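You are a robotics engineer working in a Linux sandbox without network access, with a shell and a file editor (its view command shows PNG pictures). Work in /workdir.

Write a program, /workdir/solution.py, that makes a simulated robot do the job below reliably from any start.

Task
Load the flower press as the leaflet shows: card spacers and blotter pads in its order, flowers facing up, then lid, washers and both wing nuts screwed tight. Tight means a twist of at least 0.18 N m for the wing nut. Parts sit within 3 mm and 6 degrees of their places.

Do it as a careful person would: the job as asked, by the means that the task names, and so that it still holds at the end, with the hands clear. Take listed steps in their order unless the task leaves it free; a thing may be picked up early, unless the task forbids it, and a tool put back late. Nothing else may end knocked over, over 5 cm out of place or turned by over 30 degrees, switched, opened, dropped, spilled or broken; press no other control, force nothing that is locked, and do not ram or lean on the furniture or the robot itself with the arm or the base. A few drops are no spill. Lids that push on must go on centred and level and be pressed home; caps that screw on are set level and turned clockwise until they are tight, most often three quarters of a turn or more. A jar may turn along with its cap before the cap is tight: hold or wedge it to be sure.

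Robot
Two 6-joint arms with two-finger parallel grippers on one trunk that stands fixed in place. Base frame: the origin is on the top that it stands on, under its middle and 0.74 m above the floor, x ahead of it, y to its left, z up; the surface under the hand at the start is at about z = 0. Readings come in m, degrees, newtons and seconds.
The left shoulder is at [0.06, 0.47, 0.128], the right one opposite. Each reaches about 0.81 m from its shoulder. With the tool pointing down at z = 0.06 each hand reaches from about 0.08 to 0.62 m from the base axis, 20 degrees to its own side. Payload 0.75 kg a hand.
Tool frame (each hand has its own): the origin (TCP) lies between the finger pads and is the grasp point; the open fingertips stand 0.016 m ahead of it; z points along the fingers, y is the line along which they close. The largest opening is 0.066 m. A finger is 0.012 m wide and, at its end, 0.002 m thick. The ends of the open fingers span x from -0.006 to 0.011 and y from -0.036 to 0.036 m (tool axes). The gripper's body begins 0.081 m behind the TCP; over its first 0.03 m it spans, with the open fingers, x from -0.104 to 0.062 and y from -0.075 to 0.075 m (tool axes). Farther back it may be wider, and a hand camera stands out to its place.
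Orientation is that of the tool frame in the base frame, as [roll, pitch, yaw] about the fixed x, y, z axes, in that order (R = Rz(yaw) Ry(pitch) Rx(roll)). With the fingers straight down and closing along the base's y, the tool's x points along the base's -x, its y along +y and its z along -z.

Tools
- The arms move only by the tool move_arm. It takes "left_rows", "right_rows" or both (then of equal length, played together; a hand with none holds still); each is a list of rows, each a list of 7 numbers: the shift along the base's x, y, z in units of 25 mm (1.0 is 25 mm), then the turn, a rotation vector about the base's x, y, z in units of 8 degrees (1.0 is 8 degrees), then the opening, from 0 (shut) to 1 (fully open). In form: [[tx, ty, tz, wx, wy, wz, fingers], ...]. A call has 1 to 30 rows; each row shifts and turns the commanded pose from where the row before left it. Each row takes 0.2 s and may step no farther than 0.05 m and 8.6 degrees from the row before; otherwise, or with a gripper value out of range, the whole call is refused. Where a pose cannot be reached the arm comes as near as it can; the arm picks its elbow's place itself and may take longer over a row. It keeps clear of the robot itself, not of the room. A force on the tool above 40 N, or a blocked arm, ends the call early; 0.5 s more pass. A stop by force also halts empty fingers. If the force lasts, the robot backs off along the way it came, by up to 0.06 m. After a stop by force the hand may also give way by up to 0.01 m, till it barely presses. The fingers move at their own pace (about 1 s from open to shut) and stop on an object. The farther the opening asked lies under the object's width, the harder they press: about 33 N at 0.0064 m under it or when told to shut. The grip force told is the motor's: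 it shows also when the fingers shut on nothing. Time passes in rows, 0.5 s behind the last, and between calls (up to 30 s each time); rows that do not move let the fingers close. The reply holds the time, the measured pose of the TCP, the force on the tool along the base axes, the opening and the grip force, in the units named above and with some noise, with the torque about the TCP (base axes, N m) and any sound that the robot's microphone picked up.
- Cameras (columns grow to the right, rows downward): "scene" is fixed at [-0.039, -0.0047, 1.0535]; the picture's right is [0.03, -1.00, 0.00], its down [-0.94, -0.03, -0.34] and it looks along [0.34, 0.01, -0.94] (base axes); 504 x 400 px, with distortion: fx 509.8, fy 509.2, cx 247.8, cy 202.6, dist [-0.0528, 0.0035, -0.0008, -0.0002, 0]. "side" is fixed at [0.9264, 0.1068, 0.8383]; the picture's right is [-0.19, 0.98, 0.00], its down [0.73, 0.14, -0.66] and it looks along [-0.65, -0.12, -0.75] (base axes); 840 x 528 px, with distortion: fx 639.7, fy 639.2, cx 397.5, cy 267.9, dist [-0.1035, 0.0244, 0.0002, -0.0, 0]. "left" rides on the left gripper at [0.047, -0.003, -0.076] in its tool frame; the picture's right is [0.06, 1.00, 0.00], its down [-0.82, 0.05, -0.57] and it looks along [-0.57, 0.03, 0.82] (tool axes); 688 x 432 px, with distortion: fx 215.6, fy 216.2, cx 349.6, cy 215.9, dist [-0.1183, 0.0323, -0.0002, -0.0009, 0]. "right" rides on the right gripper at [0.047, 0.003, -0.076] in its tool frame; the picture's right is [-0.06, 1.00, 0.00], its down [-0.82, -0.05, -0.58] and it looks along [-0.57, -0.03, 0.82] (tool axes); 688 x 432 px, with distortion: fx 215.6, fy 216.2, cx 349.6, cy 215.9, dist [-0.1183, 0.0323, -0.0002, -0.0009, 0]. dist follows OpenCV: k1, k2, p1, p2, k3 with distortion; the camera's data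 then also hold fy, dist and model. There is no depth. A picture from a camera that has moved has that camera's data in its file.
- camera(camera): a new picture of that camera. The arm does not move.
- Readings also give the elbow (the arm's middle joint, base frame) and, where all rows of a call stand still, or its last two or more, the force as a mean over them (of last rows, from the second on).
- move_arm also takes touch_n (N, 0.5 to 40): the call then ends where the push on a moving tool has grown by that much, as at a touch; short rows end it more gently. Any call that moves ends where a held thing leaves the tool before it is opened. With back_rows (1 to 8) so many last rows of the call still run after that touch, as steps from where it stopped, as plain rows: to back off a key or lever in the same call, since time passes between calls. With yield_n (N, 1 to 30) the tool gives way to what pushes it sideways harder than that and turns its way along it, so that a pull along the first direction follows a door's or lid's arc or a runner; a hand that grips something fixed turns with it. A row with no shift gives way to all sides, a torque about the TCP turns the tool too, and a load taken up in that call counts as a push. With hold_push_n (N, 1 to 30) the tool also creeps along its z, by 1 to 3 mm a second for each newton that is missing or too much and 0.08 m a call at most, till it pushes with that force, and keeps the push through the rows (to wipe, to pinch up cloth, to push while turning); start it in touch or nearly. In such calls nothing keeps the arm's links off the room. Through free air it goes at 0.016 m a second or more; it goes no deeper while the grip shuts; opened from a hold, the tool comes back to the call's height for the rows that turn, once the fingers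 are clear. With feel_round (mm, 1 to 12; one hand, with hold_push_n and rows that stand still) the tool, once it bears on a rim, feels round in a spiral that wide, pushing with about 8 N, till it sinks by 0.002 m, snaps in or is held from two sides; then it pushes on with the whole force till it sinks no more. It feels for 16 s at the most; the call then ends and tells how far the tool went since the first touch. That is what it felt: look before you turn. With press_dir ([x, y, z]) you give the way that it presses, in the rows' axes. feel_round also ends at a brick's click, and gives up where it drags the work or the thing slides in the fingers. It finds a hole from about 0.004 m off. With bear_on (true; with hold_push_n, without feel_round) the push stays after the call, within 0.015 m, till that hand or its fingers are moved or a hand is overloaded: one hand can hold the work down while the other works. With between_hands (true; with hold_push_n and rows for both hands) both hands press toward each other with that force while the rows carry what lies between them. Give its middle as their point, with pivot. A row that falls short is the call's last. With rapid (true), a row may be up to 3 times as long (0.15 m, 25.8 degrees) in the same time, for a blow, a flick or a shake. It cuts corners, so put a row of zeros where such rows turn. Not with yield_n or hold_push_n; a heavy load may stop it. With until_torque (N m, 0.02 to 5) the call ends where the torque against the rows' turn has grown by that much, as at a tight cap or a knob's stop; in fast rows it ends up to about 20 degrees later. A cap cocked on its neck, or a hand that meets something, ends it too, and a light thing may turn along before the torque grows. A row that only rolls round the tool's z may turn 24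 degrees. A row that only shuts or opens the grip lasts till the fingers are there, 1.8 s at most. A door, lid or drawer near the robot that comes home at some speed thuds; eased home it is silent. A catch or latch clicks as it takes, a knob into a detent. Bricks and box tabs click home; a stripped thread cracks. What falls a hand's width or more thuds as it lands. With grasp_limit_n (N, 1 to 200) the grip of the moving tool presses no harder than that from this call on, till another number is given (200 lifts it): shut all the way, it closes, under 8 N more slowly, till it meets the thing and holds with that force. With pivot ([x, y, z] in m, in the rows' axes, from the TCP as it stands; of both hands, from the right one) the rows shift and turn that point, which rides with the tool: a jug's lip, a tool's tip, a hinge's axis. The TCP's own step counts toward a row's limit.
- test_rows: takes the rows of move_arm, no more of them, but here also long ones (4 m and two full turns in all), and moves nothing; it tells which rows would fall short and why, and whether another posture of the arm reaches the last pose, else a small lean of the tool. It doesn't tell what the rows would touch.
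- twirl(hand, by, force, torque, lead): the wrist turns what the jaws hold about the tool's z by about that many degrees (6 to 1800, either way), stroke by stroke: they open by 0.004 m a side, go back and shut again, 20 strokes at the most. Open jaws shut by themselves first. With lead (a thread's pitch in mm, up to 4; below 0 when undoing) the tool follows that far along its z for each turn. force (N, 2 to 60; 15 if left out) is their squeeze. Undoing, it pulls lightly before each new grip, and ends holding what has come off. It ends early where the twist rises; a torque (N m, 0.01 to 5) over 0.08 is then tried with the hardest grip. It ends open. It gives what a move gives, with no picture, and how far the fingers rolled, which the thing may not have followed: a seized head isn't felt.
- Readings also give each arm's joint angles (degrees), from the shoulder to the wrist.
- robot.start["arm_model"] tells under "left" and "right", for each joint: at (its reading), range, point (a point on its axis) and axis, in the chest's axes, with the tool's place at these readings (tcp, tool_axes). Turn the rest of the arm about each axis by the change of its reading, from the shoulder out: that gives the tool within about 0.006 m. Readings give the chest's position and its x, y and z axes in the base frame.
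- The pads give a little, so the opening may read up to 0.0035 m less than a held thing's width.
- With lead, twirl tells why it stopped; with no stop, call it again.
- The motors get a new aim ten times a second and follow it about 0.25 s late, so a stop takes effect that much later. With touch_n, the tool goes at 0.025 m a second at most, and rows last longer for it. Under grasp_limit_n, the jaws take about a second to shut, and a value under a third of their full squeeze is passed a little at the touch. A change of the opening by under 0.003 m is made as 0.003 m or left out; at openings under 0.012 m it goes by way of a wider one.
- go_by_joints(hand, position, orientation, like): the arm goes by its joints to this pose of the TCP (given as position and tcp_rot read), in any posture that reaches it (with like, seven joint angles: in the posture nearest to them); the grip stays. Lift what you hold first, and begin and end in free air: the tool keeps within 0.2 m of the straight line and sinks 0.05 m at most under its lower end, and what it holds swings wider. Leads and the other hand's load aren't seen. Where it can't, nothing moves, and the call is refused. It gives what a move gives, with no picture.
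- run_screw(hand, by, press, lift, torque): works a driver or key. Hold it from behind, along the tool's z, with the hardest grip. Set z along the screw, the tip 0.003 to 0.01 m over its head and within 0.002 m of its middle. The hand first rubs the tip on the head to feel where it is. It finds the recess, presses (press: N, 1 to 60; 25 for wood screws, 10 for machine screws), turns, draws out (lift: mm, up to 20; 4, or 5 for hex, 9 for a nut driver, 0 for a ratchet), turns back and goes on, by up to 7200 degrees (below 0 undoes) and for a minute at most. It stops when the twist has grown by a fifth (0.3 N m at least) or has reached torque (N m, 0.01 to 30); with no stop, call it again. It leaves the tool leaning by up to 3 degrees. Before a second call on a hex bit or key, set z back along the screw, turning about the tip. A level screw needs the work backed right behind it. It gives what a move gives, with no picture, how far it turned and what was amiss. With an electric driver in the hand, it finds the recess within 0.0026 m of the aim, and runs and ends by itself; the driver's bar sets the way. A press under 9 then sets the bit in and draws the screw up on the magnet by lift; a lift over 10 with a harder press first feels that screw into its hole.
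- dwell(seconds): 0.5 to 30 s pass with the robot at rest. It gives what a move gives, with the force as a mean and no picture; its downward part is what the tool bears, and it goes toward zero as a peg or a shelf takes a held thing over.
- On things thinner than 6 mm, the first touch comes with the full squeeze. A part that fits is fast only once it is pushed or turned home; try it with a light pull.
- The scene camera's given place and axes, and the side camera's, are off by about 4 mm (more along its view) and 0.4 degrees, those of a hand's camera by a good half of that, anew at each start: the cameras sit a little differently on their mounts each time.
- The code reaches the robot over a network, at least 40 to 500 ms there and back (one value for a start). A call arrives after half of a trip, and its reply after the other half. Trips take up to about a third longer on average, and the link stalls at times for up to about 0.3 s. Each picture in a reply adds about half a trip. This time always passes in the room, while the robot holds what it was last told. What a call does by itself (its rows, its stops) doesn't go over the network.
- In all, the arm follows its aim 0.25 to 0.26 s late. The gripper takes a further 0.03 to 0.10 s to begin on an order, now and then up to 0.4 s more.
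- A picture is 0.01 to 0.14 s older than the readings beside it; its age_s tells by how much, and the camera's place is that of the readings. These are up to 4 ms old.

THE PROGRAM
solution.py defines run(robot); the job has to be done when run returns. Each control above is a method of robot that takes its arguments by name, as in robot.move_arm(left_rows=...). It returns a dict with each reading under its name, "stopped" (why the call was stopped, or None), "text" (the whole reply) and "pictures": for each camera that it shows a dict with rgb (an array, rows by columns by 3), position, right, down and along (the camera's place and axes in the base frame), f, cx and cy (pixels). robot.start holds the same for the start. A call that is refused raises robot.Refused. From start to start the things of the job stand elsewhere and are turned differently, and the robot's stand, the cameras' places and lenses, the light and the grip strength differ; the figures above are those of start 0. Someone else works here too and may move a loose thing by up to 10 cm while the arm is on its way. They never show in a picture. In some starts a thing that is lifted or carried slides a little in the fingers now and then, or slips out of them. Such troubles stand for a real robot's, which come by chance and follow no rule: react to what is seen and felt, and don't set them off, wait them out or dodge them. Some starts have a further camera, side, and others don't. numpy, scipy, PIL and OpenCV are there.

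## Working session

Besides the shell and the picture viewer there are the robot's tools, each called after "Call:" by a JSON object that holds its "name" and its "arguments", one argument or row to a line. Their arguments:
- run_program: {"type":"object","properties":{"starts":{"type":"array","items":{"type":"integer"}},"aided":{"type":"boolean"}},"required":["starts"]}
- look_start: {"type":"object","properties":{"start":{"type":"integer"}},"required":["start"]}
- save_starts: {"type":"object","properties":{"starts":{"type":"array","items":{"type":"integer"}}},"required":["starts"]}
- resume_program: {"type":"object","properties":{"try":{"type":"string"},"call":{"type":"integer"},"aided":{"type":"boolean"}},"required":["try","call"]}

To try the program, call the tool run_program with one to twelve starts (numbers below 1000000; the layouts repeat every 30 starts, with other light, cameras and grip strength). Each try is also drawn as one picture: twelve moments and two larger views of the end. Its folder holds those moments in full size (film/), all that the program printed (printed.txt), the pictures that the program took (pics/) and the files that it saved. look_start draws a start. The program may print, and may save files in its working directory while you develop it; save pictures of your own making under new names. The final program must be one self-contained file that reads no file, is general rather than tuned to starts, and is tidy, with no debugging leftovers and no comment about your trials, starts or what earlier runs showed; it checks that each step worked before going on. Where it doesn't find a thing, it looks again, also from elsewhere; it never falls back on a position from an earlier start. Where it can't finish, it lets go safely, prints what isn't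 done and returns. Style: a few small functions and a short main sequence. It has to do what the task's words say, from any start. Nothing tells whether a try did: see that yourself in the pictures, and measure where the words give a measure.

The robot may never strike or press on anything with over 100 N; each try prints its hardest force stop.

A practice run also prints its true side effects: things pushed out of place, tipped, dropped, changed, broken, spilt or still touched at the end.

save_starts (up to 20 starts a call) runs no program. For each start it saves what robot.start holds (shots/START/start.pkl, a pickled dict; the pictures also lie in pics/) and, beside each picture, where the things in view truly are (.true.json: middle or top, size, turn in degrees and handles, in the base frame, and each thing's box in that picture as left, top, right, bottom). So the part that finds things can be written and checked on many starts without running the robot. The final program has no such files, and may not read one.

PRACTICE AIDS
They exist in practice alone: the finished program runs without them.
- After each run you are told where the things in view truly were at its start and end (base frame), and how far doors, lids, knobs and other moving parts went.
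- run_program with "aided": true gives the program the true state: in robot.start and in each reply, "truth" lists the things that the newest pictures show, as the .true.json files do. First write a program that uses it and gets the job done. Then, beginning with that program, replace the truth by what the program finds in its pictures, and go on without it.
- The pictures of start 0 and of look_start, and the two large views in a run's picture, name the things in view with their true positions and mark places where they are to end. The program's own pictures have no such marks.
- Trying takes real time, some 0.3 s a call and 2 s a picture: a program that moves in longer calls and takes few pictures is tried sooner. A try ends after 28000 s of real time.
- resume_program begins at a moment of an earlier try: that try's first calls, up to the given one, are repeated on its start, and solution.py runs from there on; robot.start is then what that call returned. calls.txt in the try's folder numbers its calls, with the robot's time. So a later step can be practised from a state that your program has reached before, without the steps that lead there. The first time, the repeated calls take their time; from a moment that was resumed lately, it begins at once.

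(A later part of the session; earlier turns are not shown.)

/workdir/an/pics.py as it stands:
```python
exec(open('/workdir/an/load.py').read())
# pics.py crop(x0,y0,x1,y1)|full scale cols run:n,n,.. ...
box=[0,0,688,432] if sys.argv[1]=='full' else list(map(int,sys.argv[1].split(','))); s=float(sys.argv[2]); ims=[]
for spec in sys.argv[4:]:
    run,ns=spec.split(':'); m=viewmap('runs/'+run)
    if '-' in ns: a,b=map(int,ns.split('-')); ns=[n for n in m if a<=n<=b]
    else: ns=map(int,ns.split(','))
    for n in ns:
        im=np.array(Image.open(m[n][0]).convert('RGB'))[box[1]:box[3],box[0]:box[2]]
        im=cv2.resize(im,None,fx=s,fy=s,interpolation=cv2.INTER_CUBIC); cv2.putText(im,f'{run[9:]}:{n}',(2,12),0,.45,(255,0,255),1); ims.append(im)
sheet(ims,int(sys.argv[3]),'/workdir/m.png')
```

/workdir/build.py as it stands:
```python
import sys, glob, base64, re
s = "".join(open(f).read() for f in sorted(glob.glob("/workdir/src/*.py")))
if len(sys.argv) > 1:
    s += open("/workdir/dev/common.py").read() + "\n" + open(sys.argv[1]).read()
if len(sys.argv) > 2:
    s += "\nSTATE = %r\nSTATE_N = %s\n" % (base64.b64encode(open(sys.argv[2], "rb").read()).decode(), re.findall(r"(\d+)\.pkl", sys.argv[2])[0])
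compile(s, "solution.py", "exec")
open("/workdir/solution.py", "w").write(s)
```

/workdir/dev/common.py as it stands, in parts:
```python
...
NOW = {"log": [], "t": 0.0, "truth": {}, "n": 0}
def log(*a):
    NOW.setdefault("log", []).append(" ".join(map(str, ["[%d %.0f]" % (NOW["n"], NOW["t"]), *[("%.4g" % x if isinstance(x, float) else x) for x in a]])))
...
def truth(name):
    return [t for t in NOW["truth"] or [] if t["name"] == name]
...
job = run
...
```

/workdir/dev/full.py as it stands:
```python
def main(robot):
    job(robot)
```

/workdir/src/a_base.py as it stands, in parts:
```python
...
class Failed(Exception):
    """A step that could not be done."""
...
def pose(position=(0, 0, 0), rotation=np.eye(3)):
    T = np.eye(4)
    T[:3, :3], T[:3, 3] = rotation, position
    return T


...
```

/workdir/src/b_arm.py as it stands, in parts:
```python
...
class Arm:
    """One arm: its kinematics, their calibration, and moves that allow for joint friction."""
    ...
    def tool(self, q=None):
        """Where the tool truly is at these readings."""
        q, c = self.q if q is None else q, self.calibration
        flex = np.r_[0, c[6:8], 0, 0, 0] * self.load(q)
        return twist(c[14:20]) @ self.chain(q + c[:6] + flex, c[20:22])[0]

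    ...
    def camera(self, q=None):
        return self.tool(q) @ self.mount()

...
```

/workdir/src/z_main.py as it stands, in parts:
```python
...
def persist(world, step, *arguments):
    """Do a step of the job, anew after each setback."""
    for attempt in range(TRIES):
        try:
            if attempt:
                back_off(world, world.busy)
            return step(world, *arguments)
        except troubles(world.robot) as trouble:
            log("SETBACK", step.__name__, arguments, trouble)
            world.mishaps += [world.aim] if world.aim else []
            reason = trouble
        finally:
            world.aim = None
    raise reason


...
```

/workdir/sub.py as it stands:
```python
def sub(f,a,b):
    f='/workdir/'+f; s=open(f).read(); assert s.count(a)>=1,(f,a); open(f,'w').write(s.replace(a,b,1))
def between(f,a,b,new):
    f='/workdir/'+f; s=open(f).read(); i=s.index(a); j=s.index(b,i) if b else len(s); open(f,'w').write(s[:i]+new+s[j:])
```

```bash
cd /workdir && python3 - <<'E'
from sub import sub
sub('src/z_main.py','''            world.mishaps += [world.aim]''','''            print(f"Setback: {trouble}.")
            world.mishaps += [world.aim]''')
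E
cat > dev/drops.py <<'E'
_send = Arm.send
ODDS = {"nut": 0.3, "washer": 0.45, "lid": 0.4, "yellow": 0.4}
def send(self, commands, **options):
    held, rng = self.held, NOW["rng"]
    if held is not None and not hasattr(held, "fuse"):
        kind = "nut" if isinstance(held, HeldNut) else held.part.kind
        again = NOW.get("dropped") == (kind, len(NOW["world"].stack), len(NOW["world"].fastened))
        held.fuse = None
        if not again and rng.random() < ODDS.get(kind, 0.25):
            held.fuse = int(rng.integers(3, 45) if kind == "nut" else rng.integers(9, 22) if kind in ("lid", "yellow") else rng.integers(9, 27))
            held.kind = kind
    if held is not None and held.fuse is not None and self.opening == 0:
        if len(commands) > held.fuse:
            _send(self, commands[:held.fuse + 1])
            held.fuse = None
            NOW["dropped"] = (held.kind, len(NOW["world"].stack), len(NOW["world"].fastened))
            log("DROP", held.kind, self.tool()[:3, 3])
            self.opening = self.width + 0.01
            _send(self, [self.command] * 3)
            self.opening = 0.0
            _send(self, [self.command] * 6)
            self.robot.camera(camera="scene")
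            name = {"nut": "wing nut", "washer": "nylon washer", "lid": "press lid", "card": "card spacer"}.get(held.kind, "blotter pad")
            log("LIES", [(x["centre"], x["yaw"], x["tilt"]) for x in truth(name) if held.kind == "nut" or x["tilt"] or abs(x["centre"][2] - 0.022) > 0.001 and np.linalg.norm(np.array(x["centre"][:2]) - NOW["world"].studs.pose[:2, 3]) > 0.006 or abs(x["yaw"] + 90) > 2])
            raise Failed("forced drop")
        held.fuse -= len(commands)
    return _send(self, commands, **options)
Arm.send = send
_print = print
def print(*a):
    if not a[0].startswith("Setback"): _print(*a)
def main(robot):
    NOW["rng"] = np.random.default_rng(int(abs(sum(robot.start["left_position"]) + robot.start["right_position"][0]) * 1e5))
    job(robot)
E
python3 build.py dev/drops.py
```

```text
(no output)
```

Call:
{"name": "run_program", "arguments": {
  "starts": [400,401,403,404,406,407,409,410,413,415,416,419],
  "aided": true
}}

```text
start 400: the program ran to its end; ended at 574 s after 451 calls; force stops 0; side effects: none; picture: runs/036_start400/film.png
truly, at the start (base frame, m): card spacer middle [0.342, 0.235, 0.022], turned -90.0 degrees; blotter pad middle [0.419, -0.345, 0.022], turned -90.0 degrees; card spacer middle [0.265, -0.345, 0.022], turned -90.0 degrees; blotter pad middle [0.265, 0.235, 0.022], turned -90.0 degrees; card spacer middle [0.496, 0.235, 0.022], turned -90.0 degrees; blotter pad middle [0.42, -0.055, 0.022], turned -90.0 degrees; card spacer middle [0.342, -0.345, 0.022], turned -90.0 degrees; blotter pad middle [0.419, 0.235, 0.022], turned -90.0 degrees; card spacer middle [0.496, -0.345, 0.022], turned -90.0 degrees; press lid middle [0.498, -0.055, 0.025], turned -90.0 degrees; nylon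 washer middle [0.41, 0.092, 0.022], turned -90.0 degrees; nylon washer middle [0.41, -0.202, 0.022], turned -90.0 degrees; wing nut middle [0.232, -0.132, 0.017], turned 51.0 degrees; wing nut middle [0.2, -0.4, 0.006], turned 130.0 degrees; press base middle [0.33, -0.055, 0.049], turned -90.0 degrees; flower press board middle [0.38, -0.055, 0.01], turned -90.0 degrees
truly, at the end (base frame, m): card spacer middle [0.331, -0.056, 0.044], turned -90.0 degrees; blotter pad middle [0.33, -0.055, 0.032], turned -90.0 degrees; card spacer middle [0.33, -0.056, 0.036], turned -90.0 degrees; blotter pad middle [0.331, -0.057, 0.04], turned -90.0 degrees; card spacer middle [0.33, -0.056, 0.051], turned -90.0 degrees; blotter pad middle [0.332, -0.056, 0.047], turned -90.0 degrees; card spacer middle [0.272, -0.071, 0.016], turned -92.0 degrees; blotter pad middle [0.331, -0.056, 0.055], turned -90.0 degrees; card spacer middle [0.33, -0.055, 0.028], turned -90.0 degrees; press lid middle [0.498, -0.055, 0.025], turned -90.0 degrees; nylon washer middle [0.41, 0.092, 0.022], turned -90.0 degrees; nylon washer middle [0.41, -0.202, 0.022], turned -90.0 degrees; wing nut middle [0.231, -0.13, 0.018], turned 51.0 degrees; wing nut middle [0.201, -0.401, 0.006], turned 130.0 degrees; press base middle [0.33, -0.056, 0.049], turned -90.0 degrees; flower press board middle [0.38, -0.055, 0.01], turned -90.0 degrees
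Not finished, as there is no room to grasp the card spacer. Not fitted or not tight: card spacer, lid, washer, washer, wing nut, wing nut.

start 401: the program ran to its end; ended at 491 s after 391 calls; force stops 0; side effects: none; picture: runs/036_start401/film.png
truly, at the start (base frame, m): card spacer middle [0.342, 0.285, 0.022], turned -90.0 degrees; blotter pad middle [0.419, -0.295, 0.022], turned -90.0 degrees; card spacer middle [0.265, -0.295, 0.022], turned -90.0 degrees; blotter pad middle [0.265, 0.285, 0.022], turned -90.0 degrees; card spacer middle [0.496, 0.285, 0.022], turned -90.0 degrees; blotter pad middle [0.42, -0.005, 0.022], turned -90.0 degrees; card spacer middle [0.342, -0.295, 0.022], turned -90.0 degrees; blotter pad middle [0.419, 0.285, 0.022], turned -90.0 degrees; card spacer middle [0.496, -0.295, 0.022], turned -90.0 degrees; press lid middle [0.498, -0.005, 0.025], turned -90.0 degrees; nylon washer middle [0.41, 0.142, 0.022], turned -90.0 degrees; nylon washer middle [0.41, -0.152, 0.022], turned -90.0 degrees; wing nut middle [0.184, -0.053, 0.006], turned 176.0 degrees; wing nut middle [0.176, 0.067, 0.006], turned 157.0 degrees; press base middle [0.33, -0.005, 0.049], turned -90.0 degrees; flower press board middle [0.38, -0.005, 0.01], turned -90.0 degrees
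truly, at the end (base frame, m): card spacer middle [0.342, 0.285, 0.022], turned -90.0 degrees; blotter pad middle [0.331, -0.006, 0.032], turned -90.0 degrees; card spacer middle [0.332, -0.006, 0.036], turned -90.0 degrees; blotter pad middle [0.331, -0.007, 0.04], turned -90.0 degrees; card spacer middle [0.331, -0.007, 0.044], turned -90.0 degrees; blotter pad middle [0.273, -0.029, 0.014], turned -90.0 degrees; card spacer middle [0.331, -0.006, 0.028], turned -91.0 degrees; blotter pad middle [0.419, 0.285, 0.022], turned -90.0 degrees; card spacer middle [0.496, -0.295, 0.022], turned -90.0 degrees; press lid middle [0.498, -0.005, 0.025], turned -90.0 degrees; nylon washer middle [0.41, 0.142, 0.022], turned -90.0 degrees; nylon washer middle [0.41, -0.152, 0.022], turned -90.0 degrees; wing nut middle [0.184, -0.053, 0.006], turned 176.0 degrees; wing nut middle [0.176, 0.067, 0.006], turned 157.0 degrees; press base middle [0.331, -0.006, 0.049], turned -90.0 degrees; flower press board middle [0.38, -0.005, 0.01], turned -90.0 degrees
Not finished, as there is no room to grasp the yellow blotter pad. Not fitted or not tight: yellow blotter pad, card spacer, green blotter pad, card spacer, lid, washer, washer, wing nut, wing nut.

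start 403: the program ran to its end; ended at 661 s after 481 calls; force stops 0; side effects: none; picture: runs/036_start403/film.png
truly, at the start (base frame, m): card spacer middle [0.342, 0.235, 0.022], turned -90.0 degrees; blotter pad middle [0.419, -0.345, 0.022], turned -90.0 degrees; card spacer middle [0.265, -0.345, 0.022], turned -90.0 degrees; blotter pad middle [0.265, 0.235, 0.022], turned -90.0 degrees; card spacer middle [0.496, 0.235, 0.022], turned -90.0 degrees; blotter pad middle [0.42, -0.055, 0.022], turned -90.0 degrees; card spacer middle [0.342, -0.345, 0.022], turned -90.0 degrees; blotter pad middle [0.419, 0.235, 0.022], turned -90.0 degrees; card spacer middle [0.496, -0.345, 0.022], turned -90.0 degrees; press lid middle [0.498, -0.055, 0.025], turned -90.0 degrees; nylon washer middle [0.41, 0.092, 0.022], turned -90.0 degrees; nylon washer middle [0.41, -0.202, 0.022], turned -90.0 degrees; wing nut middle [0.21, -0.222, 0.005], turned -90.0 degrees; wing nut middle [0.248, -0.055, 0.017], turned -167.0 degrees; press base middle [0.33, -0.055, 0.049], turned -90.0 degrees; flower press board middle [0.38, -0.055, 0.01], turned -90.0 degrees
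truly, at the end (base frame, m): card spacer middle [0.331, -0.055, 0.051], turned -89.0 degrees; blotter pad middle [0.33, -0.054, 0.032], turned -90.0 degrees; card spacer middle [0.285, -0.07, 0.028], turned -90.0 degrees; blotter pad middle [0.33, -0.055, 0.04], turned -90.0 degrees; card spacer middle [0.332, -0.055, 0.044], turned -90.0 degrees; blotter pad middle [0.331, -0.055, 0.047], turned -89.0 degrees; card spacer middle [0.33, -0.055, 0.028], turned -90.0 degrees; blotter pad middle [0.331, -0.055, 0.055], turned -89.0 degrees; card spacer middle [0.331, -0.055, 0.036], turned -90.0 degrees; press lid middle [0.498, -0.055, 0.025], turned -90.0 degrees; nylon washer middle [0.41, 0.092, 0.022], turned -90.0 degrees; nylon washer middle [0.41, -0.202, 0.022], turned -90.0 degrees; wing nut middle [0.21, -0.222, 0.005], turned -90.0 degrees; wing nut middle [0.248, -0.056, 0.018], turned -167.0 degrees; press base middle [0.331, -0.055, 0.049], turned -90.0 degrees; flower press board middle [0.38, -0.055, 0.01], turned -90.0 degrees
Not finished, as there is no room to grasp the card spacer. Not fitted or not tight: card spacer, lid, washer, washer, wing nut, wing nut.

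start 404: the program ran to its end; ended at 624 s after 412 calls; force stops 0; side effects: none; picture: runs/036_start404/film.png
truly, at the start (base frame, m): card spacer middle [0.292, 0.335, 0.022], turned -90.0 degrees; blotter pad middle [0.369, -0.245, 0.022], turned -90.0 degrees; card spacer middle [0.215, -0.245, 0.022], turned -90.0 degrees; blotter pad middle [0.215, 0.335, 0.022], turned -90.0 degrees; card spacer middle [0.446, 0.335, 0.022], turned -90.0 degrees; blotter pad middle [0.37, 0.045, 0.022], turned -90.0 degrees; card spacer middle [0.292, -0.245, 0.022], turned -90.0 degrees; blotter pad middle [0.369, 0.335, 0.022], turned -90.0 degrees; card spacer middle [0.446, -0.245, 0.022], turned -90.0 degrees; press lid middle [0.448, 0.045, 0.025], turned -90.0 degrees; nylon washer middle [0.36, 0.192, 0.022], turned -90.0 degrees; nylon washer middle [0.36, -0.102, 0.022], turned -90.0 degrees; wing nut middle [0.217, -0.033, 0.017], turned -66.0 degrees; wing nut middle [0.278, 0.164, 0.017], turned 77.0 degrees; press base middle [0.28, 0.045, 0.049], turned -90.0 degrees; flower press board middle [0.33, 0.045, 0.01], turned -90.0 degrees
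truly, at the end (base frame, m): card spacer middle [0.281, 0.044, 0.044], turned -90.0 degrees; blotter pad middle [0.281, 0.045, 0.032], turned -90.0 degrees; card spacer middle [0.215, -0.245, 0.022], turned -90.0 degrees; blotter pad middle [0.281, 0.044, 0.04], turned -90.0 degrees; card spacer middle [0.446, 0.335, 0.022], turned -90.0 degrees; blotter pad middle [0.25, 0.056, 0.035], turned -90.0 degrees; card spacer middle [0.281, 0.045, 0.036], turned -90.0 degrees; blotter pad middle [0.369, 0.335, 0.022], turned -90.0 degrees; card spacer middle [0.281, 0.045, 0.028], turned -90.0 degrees; press lid middle [0.448, 0.045, 0.025], turned -90.0 degrees; nylon washer middle [0.36, 0.192, 0.022], turned -90.0 degrees; nylon washer middle [0.36, -0.102, 0.022], turned -90.0 degrees; wing nut middle [0.217, -0.033, 0.017], turned -66.0 degrees; wing nut middle [0.278, 0.164, 0.017], turned 77.0 degrees; press base middle [0.281, 0.045, 0.049], turned -90.0 degrees; flower press board middle [0.33, 0.045, 0.01], turned -90.0 degrees
Not finished, as there is no room to grasp the yellow blotter pad. Not fitted or not tight: yellow blotter pad, card spacer, green blotter pad, card spacer, lid, washer, washer, wing nut, wing nut.

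start 406: the program ran to its end; ended at 4386 s after 1705 calls; force stops 0; side effects: none; picture: runs/036_start406/film.png
truly, at the start (base frame, m): card spacer middle [0.292, 0.335, 0.022], turned -90.0 degrees; blotter pad middle [0.369, -0.245, 0.022], turned -90.0 degrees; card spacer middle [0.215, -0.245, 0.022], turned -90.0 degrees; blotter pad middle [0.215, 0.335, 0.022], turned -90.0 degrees; card spacer middle [0.446, 0.335, 0.022], turned -90.0 degrees; blotter pad middle [0.37, 0.045, 0.022], turned -90.0 degrees; card spacer middle [0.292, -0.245, 0.022], turned -90.0 degrees; blotter pad middle [0.369, 0.335, 0.022], turned -90.0 degrees; card spacer middle [0.446, -0.245, 0.022], turned -90.0 degrees; press lid middle [0.448, 0.045, 0.025], turned -90.0 degrees; nylon washer middle [0.36, 0.192, 0.022], turned -90.0 degrees; nylon washer middle [0.36, -0.102, 0.022], turned -90.0 degrees; wing nut middle [0.221, 0.174, 0.017], turned 119.0 degrees; wing nut middle [0.152, 0.1, 0.006], turned 2.0 degrees
truly, at the end (base frame, m): card spacer middle [0.281, 0.045, 0.044], turned -90.0 degrees; blotter pad middle [0.282, 0.046, 0.032], turned -90.0 degrees; card spacer middle [0.222, -0.037, 0.014], turned -90.0 degrees; blotter pad middle [0.282, 0.044, 0.04], turned -90.0 degrees; card spacer middle [0.282, 0.045, 0.036], turned -90.0 degrees; blotter pad middle [0.281, 0.045, 0.048], turned -90.0 degrees; card spacer middle [0.28, 0.045, 0.028], turned -90.0 degrees; blotter pad middle [0.369, 0.335, 0.022], turned -90.0 degrees; card spacer middle [0.222, -0.029, 0.019], turned -79.0 degrees; press lid middle [0.448, 0.045, 0.025], turned -90.0 degrees; nylon washer middle [0.36, 0.192, 0.022], turned -90.0 degrees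; nylon washer middle [0.36, -0.102, 0.022], turned -90.0 degrees; wing nut middle [0.221, 0.174, 0.017], turned 119.0 degrees; wing nut middle [0.152, 0.1, 0.006], turned 2.0 degrees; press base middle [0.281, 0.045, 0.049], turned -90.0 degrees; flower press board middle [0.33, 0.045, 0.01], turned -90.0 degrees
Not finished, as no card spacer is to be seen. Not fitted or not tight: card spacer, green blotter pad, card spacer, lid, washer, washer, wing nut, wing nut.

start 407: the program ran to its end; ended at 5282 s after 1919 calls; force stops 0; side effects: none; picture: runs/036_start407/film.png
truly, at the start (base frame, m): card spacer middle [0.292, 0.235, 0.022], turned -90.0 degrees; blotter pad middle [0.369, -0.345, 0.022], turned -90.0 degrees; card spacer middle [0.215, -0.345, 0.022], turned -90.0 degrees; blotter pad middle [0.215, 0.235, 0.022], turned -90.0 degrees; card spacer middle [0.446, 0.235, 0.022], turned -90.0 degrees; blotter pad middle [0.37, -0.055, 0.022], turned -90.0 degrees; card spacer middle [0.292, -0.345, 0.022], turned -90.0 degrees; blotter pad middle [0.369, 0.235, 0.022], turned -90.0 degrees; card spacer middle [0.446, -0.345, 0.022], turned -90.0 degrees; press lid middle [0.448, -0.055, 0.025], turned -90.0 degrees; nylon washer middle [0.36, 0.092, 0.022], turned -90.0 degrees; nylon washer middle [0.36, -0.202, 0.022], turned -90.0 degrees; wing nut middle [0.147, 0.051, 0.006], turned -172.0 degrees; wing nut middle [0.133, -0.228, 0.006], turned -138.0 degrees; press base middle [0.28, -0.055, 0.049], turned -90.0 degrees; flower press board middle [0.33, -0.055, 0.01], turned -90.0 degrees
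truly, at the end (base frame, m): card spacer middle [0.222, -0.033, 0.014], turned -91.0 degrees; blotter pad middle [0.281, -0.054, 0.032], turned -90.0 degrees; card spacer middle [0.239, -0.061, 0.031], turned -91.0 degrees; blotter pad middle [0.281, -0.056, 0.04], turned -91.0 degrees; card spacer middle [0.28, -0.055, 0.028], turned -90.0 degrees; blotter pad middle [0.28, -0.056, 0.05], turned -90.0 degrees; card spacer middle [0.28, -0.054, 0.046], turned -90.0 degrees; blotter pad middle [0.369, 0.235, 0.022], turned -90.0 degrees; card spacer middle [0.28, -0.055, 0.036], turned -90.0 degrees; press lid middle [0.448, -0.055, 0.025], turned -90.0 degrees; nylon washer middle [0.36, 0.092, 0.022], turned -90.0 degrees; nylon washer middle [0.36, -0.202, 0.022], turned -90.0 degrees; wing nut middle [0.147, 0.051, 0.006], turned -172.0 degrees; wing nut middle [0.133, -0.228, 0.006], turned -138.0 degrees; press base middle [0.28, -0.055, 0.049], turned -90.0 degrees; flower press board middle [0.33, -0.055, 0.01], turned -90.0 degrees
Not finished, as no card spacer is to be seen. Not fitted or not tight: card spacer, green blotter pad, card spacer, lid, washer, washer, wing nut, wing nut.

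start 409: the program ran to its end; ended at 719 s after 488 calls; force stops 0; side effects: none; picture: runs/036_start409/film.png
truly, at the start (base frame, m): card spacer middle [0.342, 0.235, 0.022], turned -90.0 degrees; blotter pad middle [0.419, -0.345, 0.022], turned -90.0 degrees; card spacer middle [0.265, -0.345, 0.022], turned -90.0 degrees; blotter pad middle [0.265, 0.235, 0.022], turned -90.0 degrees; card spacer middle [0.496, 0.235, 0.022], turned -90.0 degrees; blotter pad middle [0.42, -0.055, 0.022], turned -90.0 degrees; card spacer middle [0.342, -0.345, 0.022], turned -90.0 degrees; blotter pad middle [0.419, 0.235, 0.022], turned -90.0 degrees; card spacer middle [0.496, -0.345, 0.022], turned -90.0 degrees; press lid middle [0.498, -0.055, 0.025], turned -90.0 degrees; nylon washer middle [0.41, 0.092, 0.022], turned -90.0 degrees; nylon washer middle [0.41, -0.202, 0.022], turned -90.0 degrees; wing nut middle [0.186, 0.021, 0.006], turned 1.0 degrees; wing nut middle [0.175, -0.277, 0.006], turned -128.0 degrees; press base middle [0.33, -0.055, 0.049], turned -90.0 degrees; flower press board middle [0.38, -0.055, 0.01], turned -90.0 degrees
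truly, at the end (base frame, m): card spacer middle [0.332, -0.054, 0.044], turned -90.0 degrees; blotter pad middle [0.332, -0.054, 0.032], turned -90.0 degrees; card spacer middle [0.331, -0.055, 0.028], turned -90.0 degrees; blotter pad middle [0.331, -0.055, 0.04], turned -90.0 degrees; card spacer middle [0.281, -0.01, 0.018], turned -90.0 degrees; blotter pad middle [0.264, -0.072, 0.019], turned -89.0 degrees; card spacer middle [0.331, -0.055, 0.036], turned -90.0 degrees; blotter pad middle [0.419, 0.235, 0.022], turned -90.0 degrees; card spacer middle [0.33, -0.054, 0.048], turned -90.0 degrees; press lid middle [0.498, -0.055, 0.025], turned -90.0 degrees; nylon washer middle [0.41, 0.092, 0.022], turned -90.0 degrees; nylon washer middle [0.41, -0.202, 0.022], turned -90.0 degrees; wing nut middle [0.185, 0.021, 0.006], turned 1.0 degrees; wing nut middle [0.175, -0.278, 0.006], turned -128.0 degrees; press base middle [0.331, -0.055, 0.049], turned -90.0 degrees; flower press board middle [0.38, -0.055, 0.01], turned -90.0 degrees
Not finished, as there is no room to grasp the yellow blotter pad. Not fitted or not tight: yellow blotter pad, card spacer, green blotter pad, card spacer, lid, washer, washer, wing nut, wing nut.

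start 410: the program ran to its end; ended at 294 s after 221 calls; force stops 0; side effects: none; picture: runs/036_start410/film.png
truly, at the start (base frame, m): card spacer middle [0.342, 0.335, 0.022], turned -90.0 degrees; blotter pad middle [0.419, -0.245, 0.022], turned -90.0 degrees; card spacer middle [0.265, -0.245, 0.022], turned -90.0 degrees; blotter pad middle [0.265, 0.335, 0.022], turned -90.0 degrees; card spacer middle [0.496, 0.335, 0.022], turned -90.0 degrees; blotter pad middle [0.42, 0.045, 0.022], turned -90.0 degrees; card spacer middle [0.342, -0.245, 0.022], turned -90.0 degrees; blotter pad middle [0.419, 0.335, 0.022], turned -90.0 degrees; card spacer middle [0.496, -0.245, 0.022], turned -90.0 degrees; press lid middle [0.498, 0.045, 0.025], turned -90.0 degrees; nylon washer middle [0.41, 0.192, 0.022], turned -90.0 degrees; nylon washer middle [0.41, -0.102, 0.022], turned -90.0 degrees; wing nut middle [0.207, 0.298, 0.005], turned 144.0 degrees; wing nut middle [0.251, -0.129, 0.017], turned -104.0 degrees
truly, at the end (base frame, m): card spacer middle [0.342, 0.335, 0.022], turned -90.0 degrees; blotter pad middle [0.279, 0.039, 0.018], turned -91.0 degrees; card spacer middle [0.331, 0.046, 0.028], turned -90.0 degrees; blotter pad middle [0.265, 0.335, 0.022], turned -90.0 degrees; card spacer middle [0.496, 0.335, 0.022], turned -90.0 degrees; blotter pad middle [0.42, 0.045, 0.022], turned -90.0 degrees; card spacer middle [0.342, -0.245, 0.022], turned -90.0 degrees; blotter pad middle [0.419, 0.335, 0.022], turned -90.0 degrees; card spacer middle [0.496, -0.245, 0.022], turned -90.0 degrees; press lid middle [0.498, 0.045, 0.025], turned -90.0 degrees; nylon washer middle [0.41, 0.192, 0.022], turned -90.0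 degrees; nylon washer middle [0.41, -0.102, 0.022], turned -90.0 degrees; wing nut middle [0.207, 0.298, 0.005], turned 144.0 degrees; wing nut middle [0.251, -0.129, 0.017], turned -104.0 degrees; press base middle [0.33, 0.045, 0.049], turned -90.0 degrees; flower press board middle [0.38, 0.045, 0.01], turned -90.0 degrees
Not finished, as there is no room to grasp the pink blotter pad. Not fitted or not tight: pink blotter pad, card spacer, blue blotter pad, card spacer, yellow blotter pad, card spacer, green blotter pad, card spacer, lid, washer, washer, wing nut, wing nut.

start 413: the program ran to its end; ended at 293 s after 220 calls; force stops 0; side effects: none; picture: runs/036_start413/film.png
truly, at the start (base frame, m): card spacer middle [0.342, 0.235, 0.022], turned -90.0 degrees; blotter pad middle [0.419, -0.345, 0.022], turned -90.0 degrees; card spacer middle [0.265, -0.345, 0.022], turned -90.0 degrees; blotter pad middle [0.265, 0.235, 0.022], turned -90.0 degrees; card spacer middle [0.496, 0.235, 0.022], turned -90.0 degrees; blotter pad middle [0.42, -0.055, 0.022], turned -90.0 degrees; card spacer middle [0.342, -0.345, 0.022], turned -90.0 degrees; blotter pad middle [0.419, 0.235, 0.022], turned -90.0 degrees; card spacer middle [0.496, -0.345, 0.022], turned -90.0 degrees; press lid middle [0.498, -0.055, 0.025], turned -90.0 degrees; nylon washer middle [0.41, 0.092, 0.022], turned -90.0 degrees; nylon washer middle [0.41, -0.202, 0.022], turned -90.0 degrees; wing nut middle [0.186, 0.18, 0.006], turned 38.0 degrees; wing nut middle [0.187, 0.008, 0.006], turned 102.0 degrees; press base middle [0.33, -0.055, 0.049], turned -90.0 degrees; flower press board middle [0.38, -0.055, 0.01], turned -90.0 degrees
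truly, at the end (base frame, m): card spacer middle [0.342, 0.235, 0.022], turned -90.0 degrees; blotter pad middle [0.293, -0.059, 0.025], turned -90.0 degrees; card spacer middle [0.33, -0.055, 0.028], turned -90.0 degrees; blotter pad middle [0.265, 0.235, 0.022], turned -90.0 degrees; card spacer middle [0.496, 0.235, 0.022], turned -90.0 degrees; blotter pad middle [0.42, -0.055, 0.022], turned -90.0 degrees; card spacer middle [0.342, -0.345, 0.022], turned -90.0 degrees; blotter pad middle [0.419, 0.235, 0.022], turned -90.0 degrees; card spacer middle [0.496, -0.345, 0.022], turned -90.0 degrees; press lid middle [0.498, -0.055, 0.025], turned -90.0 degrees; nylon washer middle [0.41, 0.092, 0.022], turned -90.0 degrees; nylon washer middle [0.41, -0.202, 0.022], turned -90.0 degrees; wing nut middle [0.186, 0.18, 0.006], turned 38.0 degrees; wing nut middle [0.187, 0.008, 0.006], turned 102.0 degrees; press base middle [0.33, -0.055, 0.049], turned -90.0 degrees; flower press board middle [0.38, -0.055, 0.01], turned -90.0 degrees
Not finished, as there is no room to grasp the pink blotter pad. Not fitted or not tight: pink blotter pad, card spacer, blue blotter pad, card spacer, yellow blotter pad, card spacer, green blotter pad, card spacer, lid, washer, washer, wing nut, wing nut.

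start 415: the program ran to its end; ended at 1331 s after 794 calls; force stops 0; side effects: none; picture: runs/036_start415/film.png
truly, at the start (base frame, m): card spacer middle [0.292, 0.335, 0.022], turned -90.0 degrees; blotter pad middle [0.369, -0.245, 0.022], turned -90.0 degrees; card spacer middle [0.215, -0.245, 0.022], turned -90.0 degrees; blotter pad middle [0.215, 0.335, 0.022], turned -90.0 degrees; card spacer middle [0.446, 0.335, 0.022], turned -90.0 degrees; blotter pad middle [0.37, 0.045, 0.022], turned -90.0 degrees; card spacer middle [0.292, -0.245, 0.022], turned -90.0 degrees; blotter pad middle [0.369, 0.335, 0.022], turned -90.0 degrees; card spacer middle [0.446, -0.245, 0.022], turned -90.0 degrees; press lid middle [0.448, 0.045, 0.025], turned -90.0 degrees; nylon washer middle [0.36, 0.192, 0.022], turned -90.0 degrees; nylon washer middle [0.36, -0.102, 0.022], turned -90.0 degrees; wing nut middle [0.219, 0.071, 0.017], turned 155.0 degrees; wing nut middle [0.161, -0.059, 0.008], turned 140.0 degrees; press base middle [0.28, 0.045, 0.049], turned -90.0 degrees; flower press board middle [0.33, 0.045, 0.01], turned -90.0 degrees
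truly, at the end (base frame, m): card spacer middle [0.279, 0.045, 0.052], turned -91.0 degrees; blotter pad middle [0.281, 0.045, 0.032], turned -91.0 degrees; card spacer middle [0.281, 0.045, 0.028], turned -91.0 degrees; blotter pad middle [0.281, 0.045, 0.04], turned -90.0 degrees; card spacer middle [0.279, 0.045, 0.044], turned -90.0 degrees; blotter pad middle [0.28, 0.045, 0.048], turned -91.0 degrees; card spacer middle [0.281, 0.047, 0.036], turned -91.0 degrees; blotter pad middle [0.281, 0.044, 0.056], turned -91.0 degrees; card spacer middle [0.281, 0.046, 0.06], turned -91.0 degrees; press lid middle [0.28, 0.046, 0.067], turned -90.0 degrees; nylon washer middle [0.28, 0.115, 0.074], turned -83.0 degrees; nylon washer middle [0.279, -0.024, 0.074], turned -90.0 degrees; wing nut middle [0.281, 0.116, 0.085], turned -40.0 degrees; wing nut middle [0.279, -0.024, 0.085], turned -96.0 degrees; press base middle [0.28, 0.046, 0.049], turned -91.0 degrees; flower press board middle [0.33, 0.045, 0.01], turned -90.0 degrees
The right wing nut is tight at about 0.34 N m.
The left wing nut is tight at about 0.38 N m.
The press is loaded and screwed tight.

start 416: the program ran to its end; ended at 656 s after 377 calls; force stops 0; side effects: none; picture: runs/036_start416/film.png
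truly, at the start (base frame, m): card spacer middle [0.342, 0.235, 0.022], turned -90.0 degrees; blotter pad middle [0.419, -0.345, 0.022], turned -90.0 degrees; card spacer middle [0.265, -0.345, 0.022], turned -90.0 degrees; blotter pad middle [0.265, 0.235, 0.022], turned -90.0 degrees; card spacer middle [0.496, 0.235, 0.022], turned -90.0 degrees; blotter pad middle [0.42, -0.055, 0.022], turned -90.0 degrees; card spacer middle [0.342, -0.345, 0.022], turned -90.0 degrees; blotter pad middle [0.419, 0.235, 0.022], turned -90.0 degrees; card spacer middle [0.496, -0.345, 0.022], turned -90.0 degrees; press lid middle [0.498, -0.055, 0.025], turned -90.0 degrees; nylon washer middle [0.41, 0.092, 0.022], turned -90.0 degrees; nylon washer middle [0.41, -0.202, 0.022], turned -90.0 degrees; wing nut middle [0.239, 0.099, 0.017], turned 159.0 degrees; wing nut middle [0.207, -0.308, 0.005], turned 1.0 degrees; press base middle [0.33, -0.055, 0.049], turned -90.0 degrees; flower press board middle [0.38, -0.055, 0.01], turned -90.0 degrees
truly, at the end (base frame, m): card spacer middle [0.33, -0.055, 0.044], turned -90.0 degrees; blotter pad middle [0.329, -0.055, 0.032], turned -90.0 degrees; card spacer middle [0.329, -0.055, 0.036], turned -90.0 degrees; blotter pad middle [0.329, -0.055, 0.04], turned -90.0 degrees; card spacer middle [0.496, 0.235, 0.022], turned -90.0 degrees; blotter pad middle [0.368, -0.057, 0.032], turned -90.0 degrees; card spacer middle [0.331, -0.056, 0.028], turned -90.0 degrees; blotter pad middle [0.419, 0.235, 0.022], turned -90.0 degrees; card spacer middle [0.282, -0.059, 0.021], turned -90.0 degrees; press lid middle [0.498, -0.055, 0.025], turned -90.0 degrees; nylon washer middle [0.41, 0.092, 0.022], turned -90.0 degrees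; nylon washer middle [0.41, -0.202, 0.022], turned -90.0 degrees; wing nut middle [0.239, 0.099, 0.017], turned 159.0 degrees; wing nut middle [0.207, -0.308, 0.005], turned 1.0 degrees; press base middle [0.33, -0.055, 0.049], turned -90.0 degrees; flower press board middle [0.38, -0.055, 0.01], turned -90.0 degrees
Not finished, as there is no room to grasp the yellow blotter pad. Not fitted or not tight: yellow blotter pad, card spacer, green blotter pad, card spacer, lid, washer, washer, wing nut, wing nut.

start 419: the program ran to its end; ended at 659 s after 468 calls; force stops 0; side effects: none; picture: runs/036_start419/film.png
truly, at the start (base frame, m): card spacer middle [0.342, 0.235, 0.022], turned -90.0 degrees; blotter pad middle [0.419, -0.345, 0.022], turned -90.0 degrees; card spacer middle [0.265, -0.345, 0.022], turned -90.0 degrees; blotter pad middle [0.265, 0.235, 0.022], turned -90.0 degrees; card spacer middle [0.496, 0.235, 0.022], turned -90.0 degrees; blotter pad middle [0.42, -0.055, 0.022], turned -90.0 degrees; card spacer middle [0.342, -0.345, 0.022], turned -90.0 degrees; blotter pad middle [0.419, 0.235, 0.022], turned -90.0 degrees; card spacer middle [0.496, -0.345, 0.022], turned -90.0 degrees; press lid middle [0.498, -0.055, 0.025], turned -90.0 degrees; nylon washer middle [0.41, 0.092, 0.022], turned -90.0 degrees; nylon washer middle [0.41, -0.202, 0.022], turned -90.0 degrees; wing nut middle [0.261, -0.185, 0.017], turned 179.0 degrees; wing nut middle [0.251, -0.073, 0.017], turned -134.0 degrees; press base middle [0.33, -0.055, 0.049], turned -90.0 degrees; flower press board middle [0.38, -0.055, 0.01], turned -90.0 degrees
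truly, at the end (base frame, m): card spacer middle [0.285, -0.045, 0.025], turned -90.0 degrees; blotter pad middle [0.331, -0.055, 0.032], turned -90.0 degrees; card spacer middle [0.331, -0.056, 0.052], turned -90.0 degrees; blotter pad middle [0.33, -0.057, 0.04], turned -90.0 degrees; card spacer middle [0.332, -0.056, 0.044], turned -90.0 degrees; blotter pad middle [0.332, -0.056, 0.048], turned -90.0 degrees; card spacer middle [0.331, -0.054, 0.036], turned -90.0 degrees; blotter pad middle [0.283, -0.052, 0.03], turned -89.0 degrees; card spacer middle [0.331, -0.055, 0.028], turned -90.0 degrees; press lid middle [0.498, -0.055, 0.025], turned -90.0 degrees; nylon washer middle [0.41, 0.092, 0.022], turned -90.0 degrees; nylon washer middle [0.41, -0.202, 0.022], turned -90.0 degrees; wing nut middle [0.261, -0.185, 0.017], turned 179.0 degrees; wing nut middle [0.25, -0.073, 0.017], turned -130.0 degrees; press base middle [0.33, -0.055, 0.049], turned -90.0 degrees; flower press board middle [0.38, -0.055, 0.01], turned -90.0 degrees
Not finished, as there is no room to grasp the green blotter pad. Not fitted or not tight: green blotter pad, card spacer, lid, washer, washer, wing nut, wing nut.
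```

```bash
cd /workdir && cp solution.py drops_v1.py && cp final_v1.py solution.py && for r in runs/036_*; do echo == $r; grep -E "DROP|LIES|SETBACK|STOP" $r/log.txt | grep -v "forced drop" | sed 's/SETBACK stack_plate//' | awk '{k=$3$4$5$6$7$8; if (k!=p) print; p=k}' | cut -c1-150 | head -14; done; cat an/load.py
```

```text
== runs/036_start400
[91 134] DROP pink [ 0.33 -0.05  0.11]
[94 138] LIES []
[112 162] DROP card [ 0.27 -0.07  0.13]
[115 166] LIES [([0.274, -0.077, 0.017], -90.0, 7)]
[161 224] DROP blue [0.27 0.06 0.12]
[164 228] LIES [([0.272, 0.056, 0.017], -89.0, 2)]
[251 334]  ('card',) there is no room to grasp the card spacer
== runs/036_start401
[259 344] DROP yellow [ 0.27 -0.03  0.13]
[262 348] LIES [([0.273, -0.029, 0.014], -90.0, 0)]
[269 355]  ('yellow',) there is no room to grasp the yellow blotter pad
== runs/036_start403
[115 174] DROP card [ 0.26 -0.23  0.12]
[118 178] LIES [([0.266, -0.226, 0.018], -89.0, 3)]
[266 379] DROP card [ 0.28 -0.07  0.1 ]
[269 383] LIES [([0.286, -0.07, 0.029], -90.0, 39)]
[276 391]  ('card',) there is no room to grasp the card spacer
[341 479] DROP green [ 0.33 -0.06  0.11]
[344 483] LIES []
[351 491]  ('card',) there is no room to grasp the card spacer
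== runs/036_start404
[195 278] DROP yellow [0.25 0.05 0.11]
[198 282] LIES [([0.25, 0.056, 0.035], -90.0, 66)]
[226 334]  ('yellow',) there is no room to grasp the yellow blotter pad
== runs/036_start406
[54 98] DROP card [ 0.22 -0.03  0.13]
[57 103] LIES [([0.222, -0.036, 0.014], -90.0, 0)]
[134 214] DROP card [ 0.27 -0.02  0.12]
[137 218] LIES [([0.222, -0.037, 0.014], -90.0, 0), ([0.222, -0.029, 0.019], -79.0, 178)]
[281 481]  ('card',) the card spacer is not where it should be
[376 655] DROP yellow [0.28 0.04 0.1 ]
[379 659] LIES []
[469 850]  ('card',) no card spacer is to be seen
[519 962]  ('card',) there is no room to grasp the card spacer
[610 1166]  ('card',) no card spacer is to be seen
[794 1610]  ('card',) there is no room to grasp the card spacer
[954 2039]  ('card',) no card spacer is to be seen
[1230 2817]  ('card',) there is no room to grasp the card spacer
[1508 3710]  ('card',) no card spacer is to be seen
== runs/036_start407
[47 86]  ('card',) the card spacer is not where it should be
[66 112] DROP card [ 0.22 -0.03  0.13]
[69 116] LIES [([0.222, -0.033, 0.014], -91.0, 0)]
[197 290]  ('card',) there is no room to grasp the card spacer
[250 373] DROP card [ 0.25 -0.06  0.11]
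[253 377] LIES [([0.222, -0.033, 0.014], -91.0, 0), ([0.252, -0.061, 0.037], -90.0, 57)]
[346 536]  ('card',) the card spacer is not where it should be
[464 769] DROP yellow [ 0.28 -0.05  0.1 ]
[467 773] LIES [([0.28, -0.056, 0.05], -90.0, 6)]
[514 867]  ('card',) there is no room to grasp the card spacer
[605 1062]  ('card',) no card spacer is to be seen
== runs/036_start409
[140 217] DROP blue [0.27 0.1  0.12]
[143 221] LIES [([0.265, 0.103, 0.018], -90.0, 3)]
[153 233]  ('blue',) the blue blotter pad is not where it should be
[200 298] DROP card [ 0.3  -0.01  0.12]
[203 302] LIES [([0.292, -0.01, 0.03], -91.0, 43)]
[210 310]  ('card',) there is no room to grasp the card spacer
[256 372]  ('card',) the card spacer is not where it should be
[347 535] DROP yellow [ 0.31 -0.07  0.12]
[350 539] LIES [([0.264, -0.072, 0.019], -89.0, 172)]
[357 547]  ('yellow',) there is no room to grasp the yellow blotter pad
== runs/036_start410
[89 141] DROP pink [0.32 0.04 0.11]
[92 146] LIES [([0.279, 0.039, 0.018], -91.0, 172)]
[99 153]  ('pink',) there is no room to grasp the pink blotter pad
== runs/036_start413
[88 140] DROP pink [ 0.32 -0.05  0.11]
[91 144] LIES [([0.293, -0.059, 0.025], -90.0, 151)]
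[98 152]  ('pink',) there is no room to grasp the pink blotter pad
== runs/036_start415
[207 285] DROP yellow [0.28 0.04 0.11]
[210 289] LIES []
[258 354] DROP green [0.28 0.17 0.12]
[261 358] LIES [([0.28, 0.173, 0.056], -90.0, 30)]
[384 511] DROP washer [0.28 0.12 0.11]
[387 515] LIES [([0.28, 0.116, 0.073], -81.0, 0)]
[566 843] DROP nut [ 0.26 -0.03  0.12]
[569 847] LIES [([0.219, 0.071, 0.017], 155.0, 115), ([0.26, -0.037, 0.081], -67.0, 0)]
[645 1033] STOP move_arm stopped in row 6 (right hand): the torque grew by the amount asked; the commanded pose is now the measured one
== runs/036_start416
[57 120] STOP move_arm stopped in row 5 (right hand): the held thing left the tool; the commanded pose is now the measured one
[57 120]  ('card',) stopped in row 5 (right hand): the held thing left the tool
[78 156] DROP card [ 0.33 -0.06  0.11]
[81 161] LIES [([0.284, -0.059, 0.021], -90.0, 162)]
[245 446] DROP yellow [ 0.33 -0.05  0.11]
[248 450] LIES [([0.368, -0.057, 0.032], -90.0, 130)]
[255 461]  ('yellow',) there is no room to grasp the yellow blotter pad
== runs/036_start419
[182 265] DROP card [ 0.3  -0.05  0.11]
[185 269] LIES [([0.299, -0.044, 0.034], -90.0, 60)]
[192 277]  ('card',) there is no room to grasp the card spacer
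[336 488] DROP green [ 0.32 -0.05  0.11]
[339 492] LIES [([0.324, -0.054, 0.078], -91.0, 88)]
[346 500]  ('green',) there is no room to grasp the green blotter pad
import pickle,sys,glob,json,zlib
from PIL import Image
exec(open('/workdir/solution.py').read())
def picture(f):
    d=json.load(open(f[:-4]+'.json')); d['rgb']=np.array(Image.open(f).convert('RGB')); return d
def load_state(f):
    w=inflate(pickle.loads(zlib.decompress(open(f,'rb').read()))); w.adjust(1); return w
def load_views(run,w):
    calls,views,start=pickle.load(open(run+'/calls.pkl','rb'))
    files=[f for f in sorted(glob.glob(run+'/pics/*.png')) if not f.split('/')[-1].startswith('000') and ('left' in f or 'right' in f)]
    files=files[-len(views):]
    for f,(n,name,q,P,b) in zip(files,views):
        a=[a for a in w.arms if a.name==name][0]; a.q=q
        v=View(picture(f),a); v.file=f; v.n=n
        yield v
def cut(v,c,half,scale,draw=()):
    M=np.array([[scale,0,(half-c[0])*scale],[0,scale,(half-c[1])*scale]],float)
    im=cv2.warpAffine(v.image.astype(np.uint8),M,(2*half*scale,)*2,flags=cv2.INTER_CUBIC)
    for pts,col in draw:
        for p in np.reshape(pts,(-1,2)): cv2.circle(im,tuple(np.round(M@np.r_[p,1]).astype(int).tolist()),1,col,-1)
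    cv2.putText(im,v.file.split('/')[-1][:5] if hasattr(v,'file') else '',(2,10),0,.35,(255,255,0))
    return im
def sheet(ims,cols,out):
    ims=ims+[np.zeros_like(ims[0])]*(-len(ims)%cols)
    Image.fromarray(np.vstack([np.hstack(ims[i:i+cols]) for i in range(0,len(ims),cols)])).save(out)
def viewmap(run):
    calls,views,start=pickle.load(open(run+'/calls.pkl','rb'))
    files=[f for f in sorted(glob.glob(run+'/pics/*.png'),key=lambda f:int(f.split('/')[-1].split('_')[0])) if not f.split('/')[-1].startswith('000') and ('left' in f or 'right' in f)]
    return {v[0]:(f,*v[1:]) for f,v in zip(files[-len(views):],views)}
```

```bash
cd /workdir && python3 build.py dev/full.py && python3 an/pics.py full 0.62 3 036_start410:99 036_start413:98 036_start401:269 036_start403:276 036_start404:226 036_start409:357 2>&1 | tail -3; ls runs/036_start401/*.pkl runs/036_start403/*.pkl runs/036_start406/*.pkl runs/036_start407/*.pkl runs/036_start404/*.pkl; cat dev/tre1.py
```

```text
runs/036_start401/calls.pkl
runs/036_start401/state_find_press_0.pkl
runs/036_start401/state_stack_platecard_46.pkl
runs/036_start401/state_stack_plateyellow_243.pkl
runs/036_start403/calls.pkl
runs/036_start403/state_find_press_0.pkl
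runs/036_start403/state_stack_platecard_46.pkl
runs/036_start403/state_stack_plateyellow_214.pkl
runs/036_start404/calls.pkl
runs/036_start404/state_find_press_0.pkl
runs/036_start404/state_stack_platecard_43.pkl
runs/036_start404/state_stack_plateyellow_181.pkl
runs/036_start406/calls.pkl
runs/036_start406/state_find_press_0.pkl
runs/036_start406/state_stack_platecard_42.pkl
runs/036_start406/state_stack_plateyellow_357.pkl
runs/036_start407/calls.pkl
runs/036_start407/state_find_press_0.pkl
runs/036_start407/state_stack_platecard_43.pkl
runs/036_start407/state_stack_plateyellow_446.pkl
def main(robot):
    world = restore(robot)
    for arm in world.arms:
        arm.note(robot.start); arm.held = None; arm.opening = FULL_OPENING; arm.resync()
    world.nuts = []; world.busy = world.arm(-1)
    for _ in range(5):
        try:
            if pick_nut(world, *next_nut(world, -1)): break
        except Failed as e:
            log("SETBACK", e); world.mishaps += [world.aim]; back_off(world, world.busy)
```

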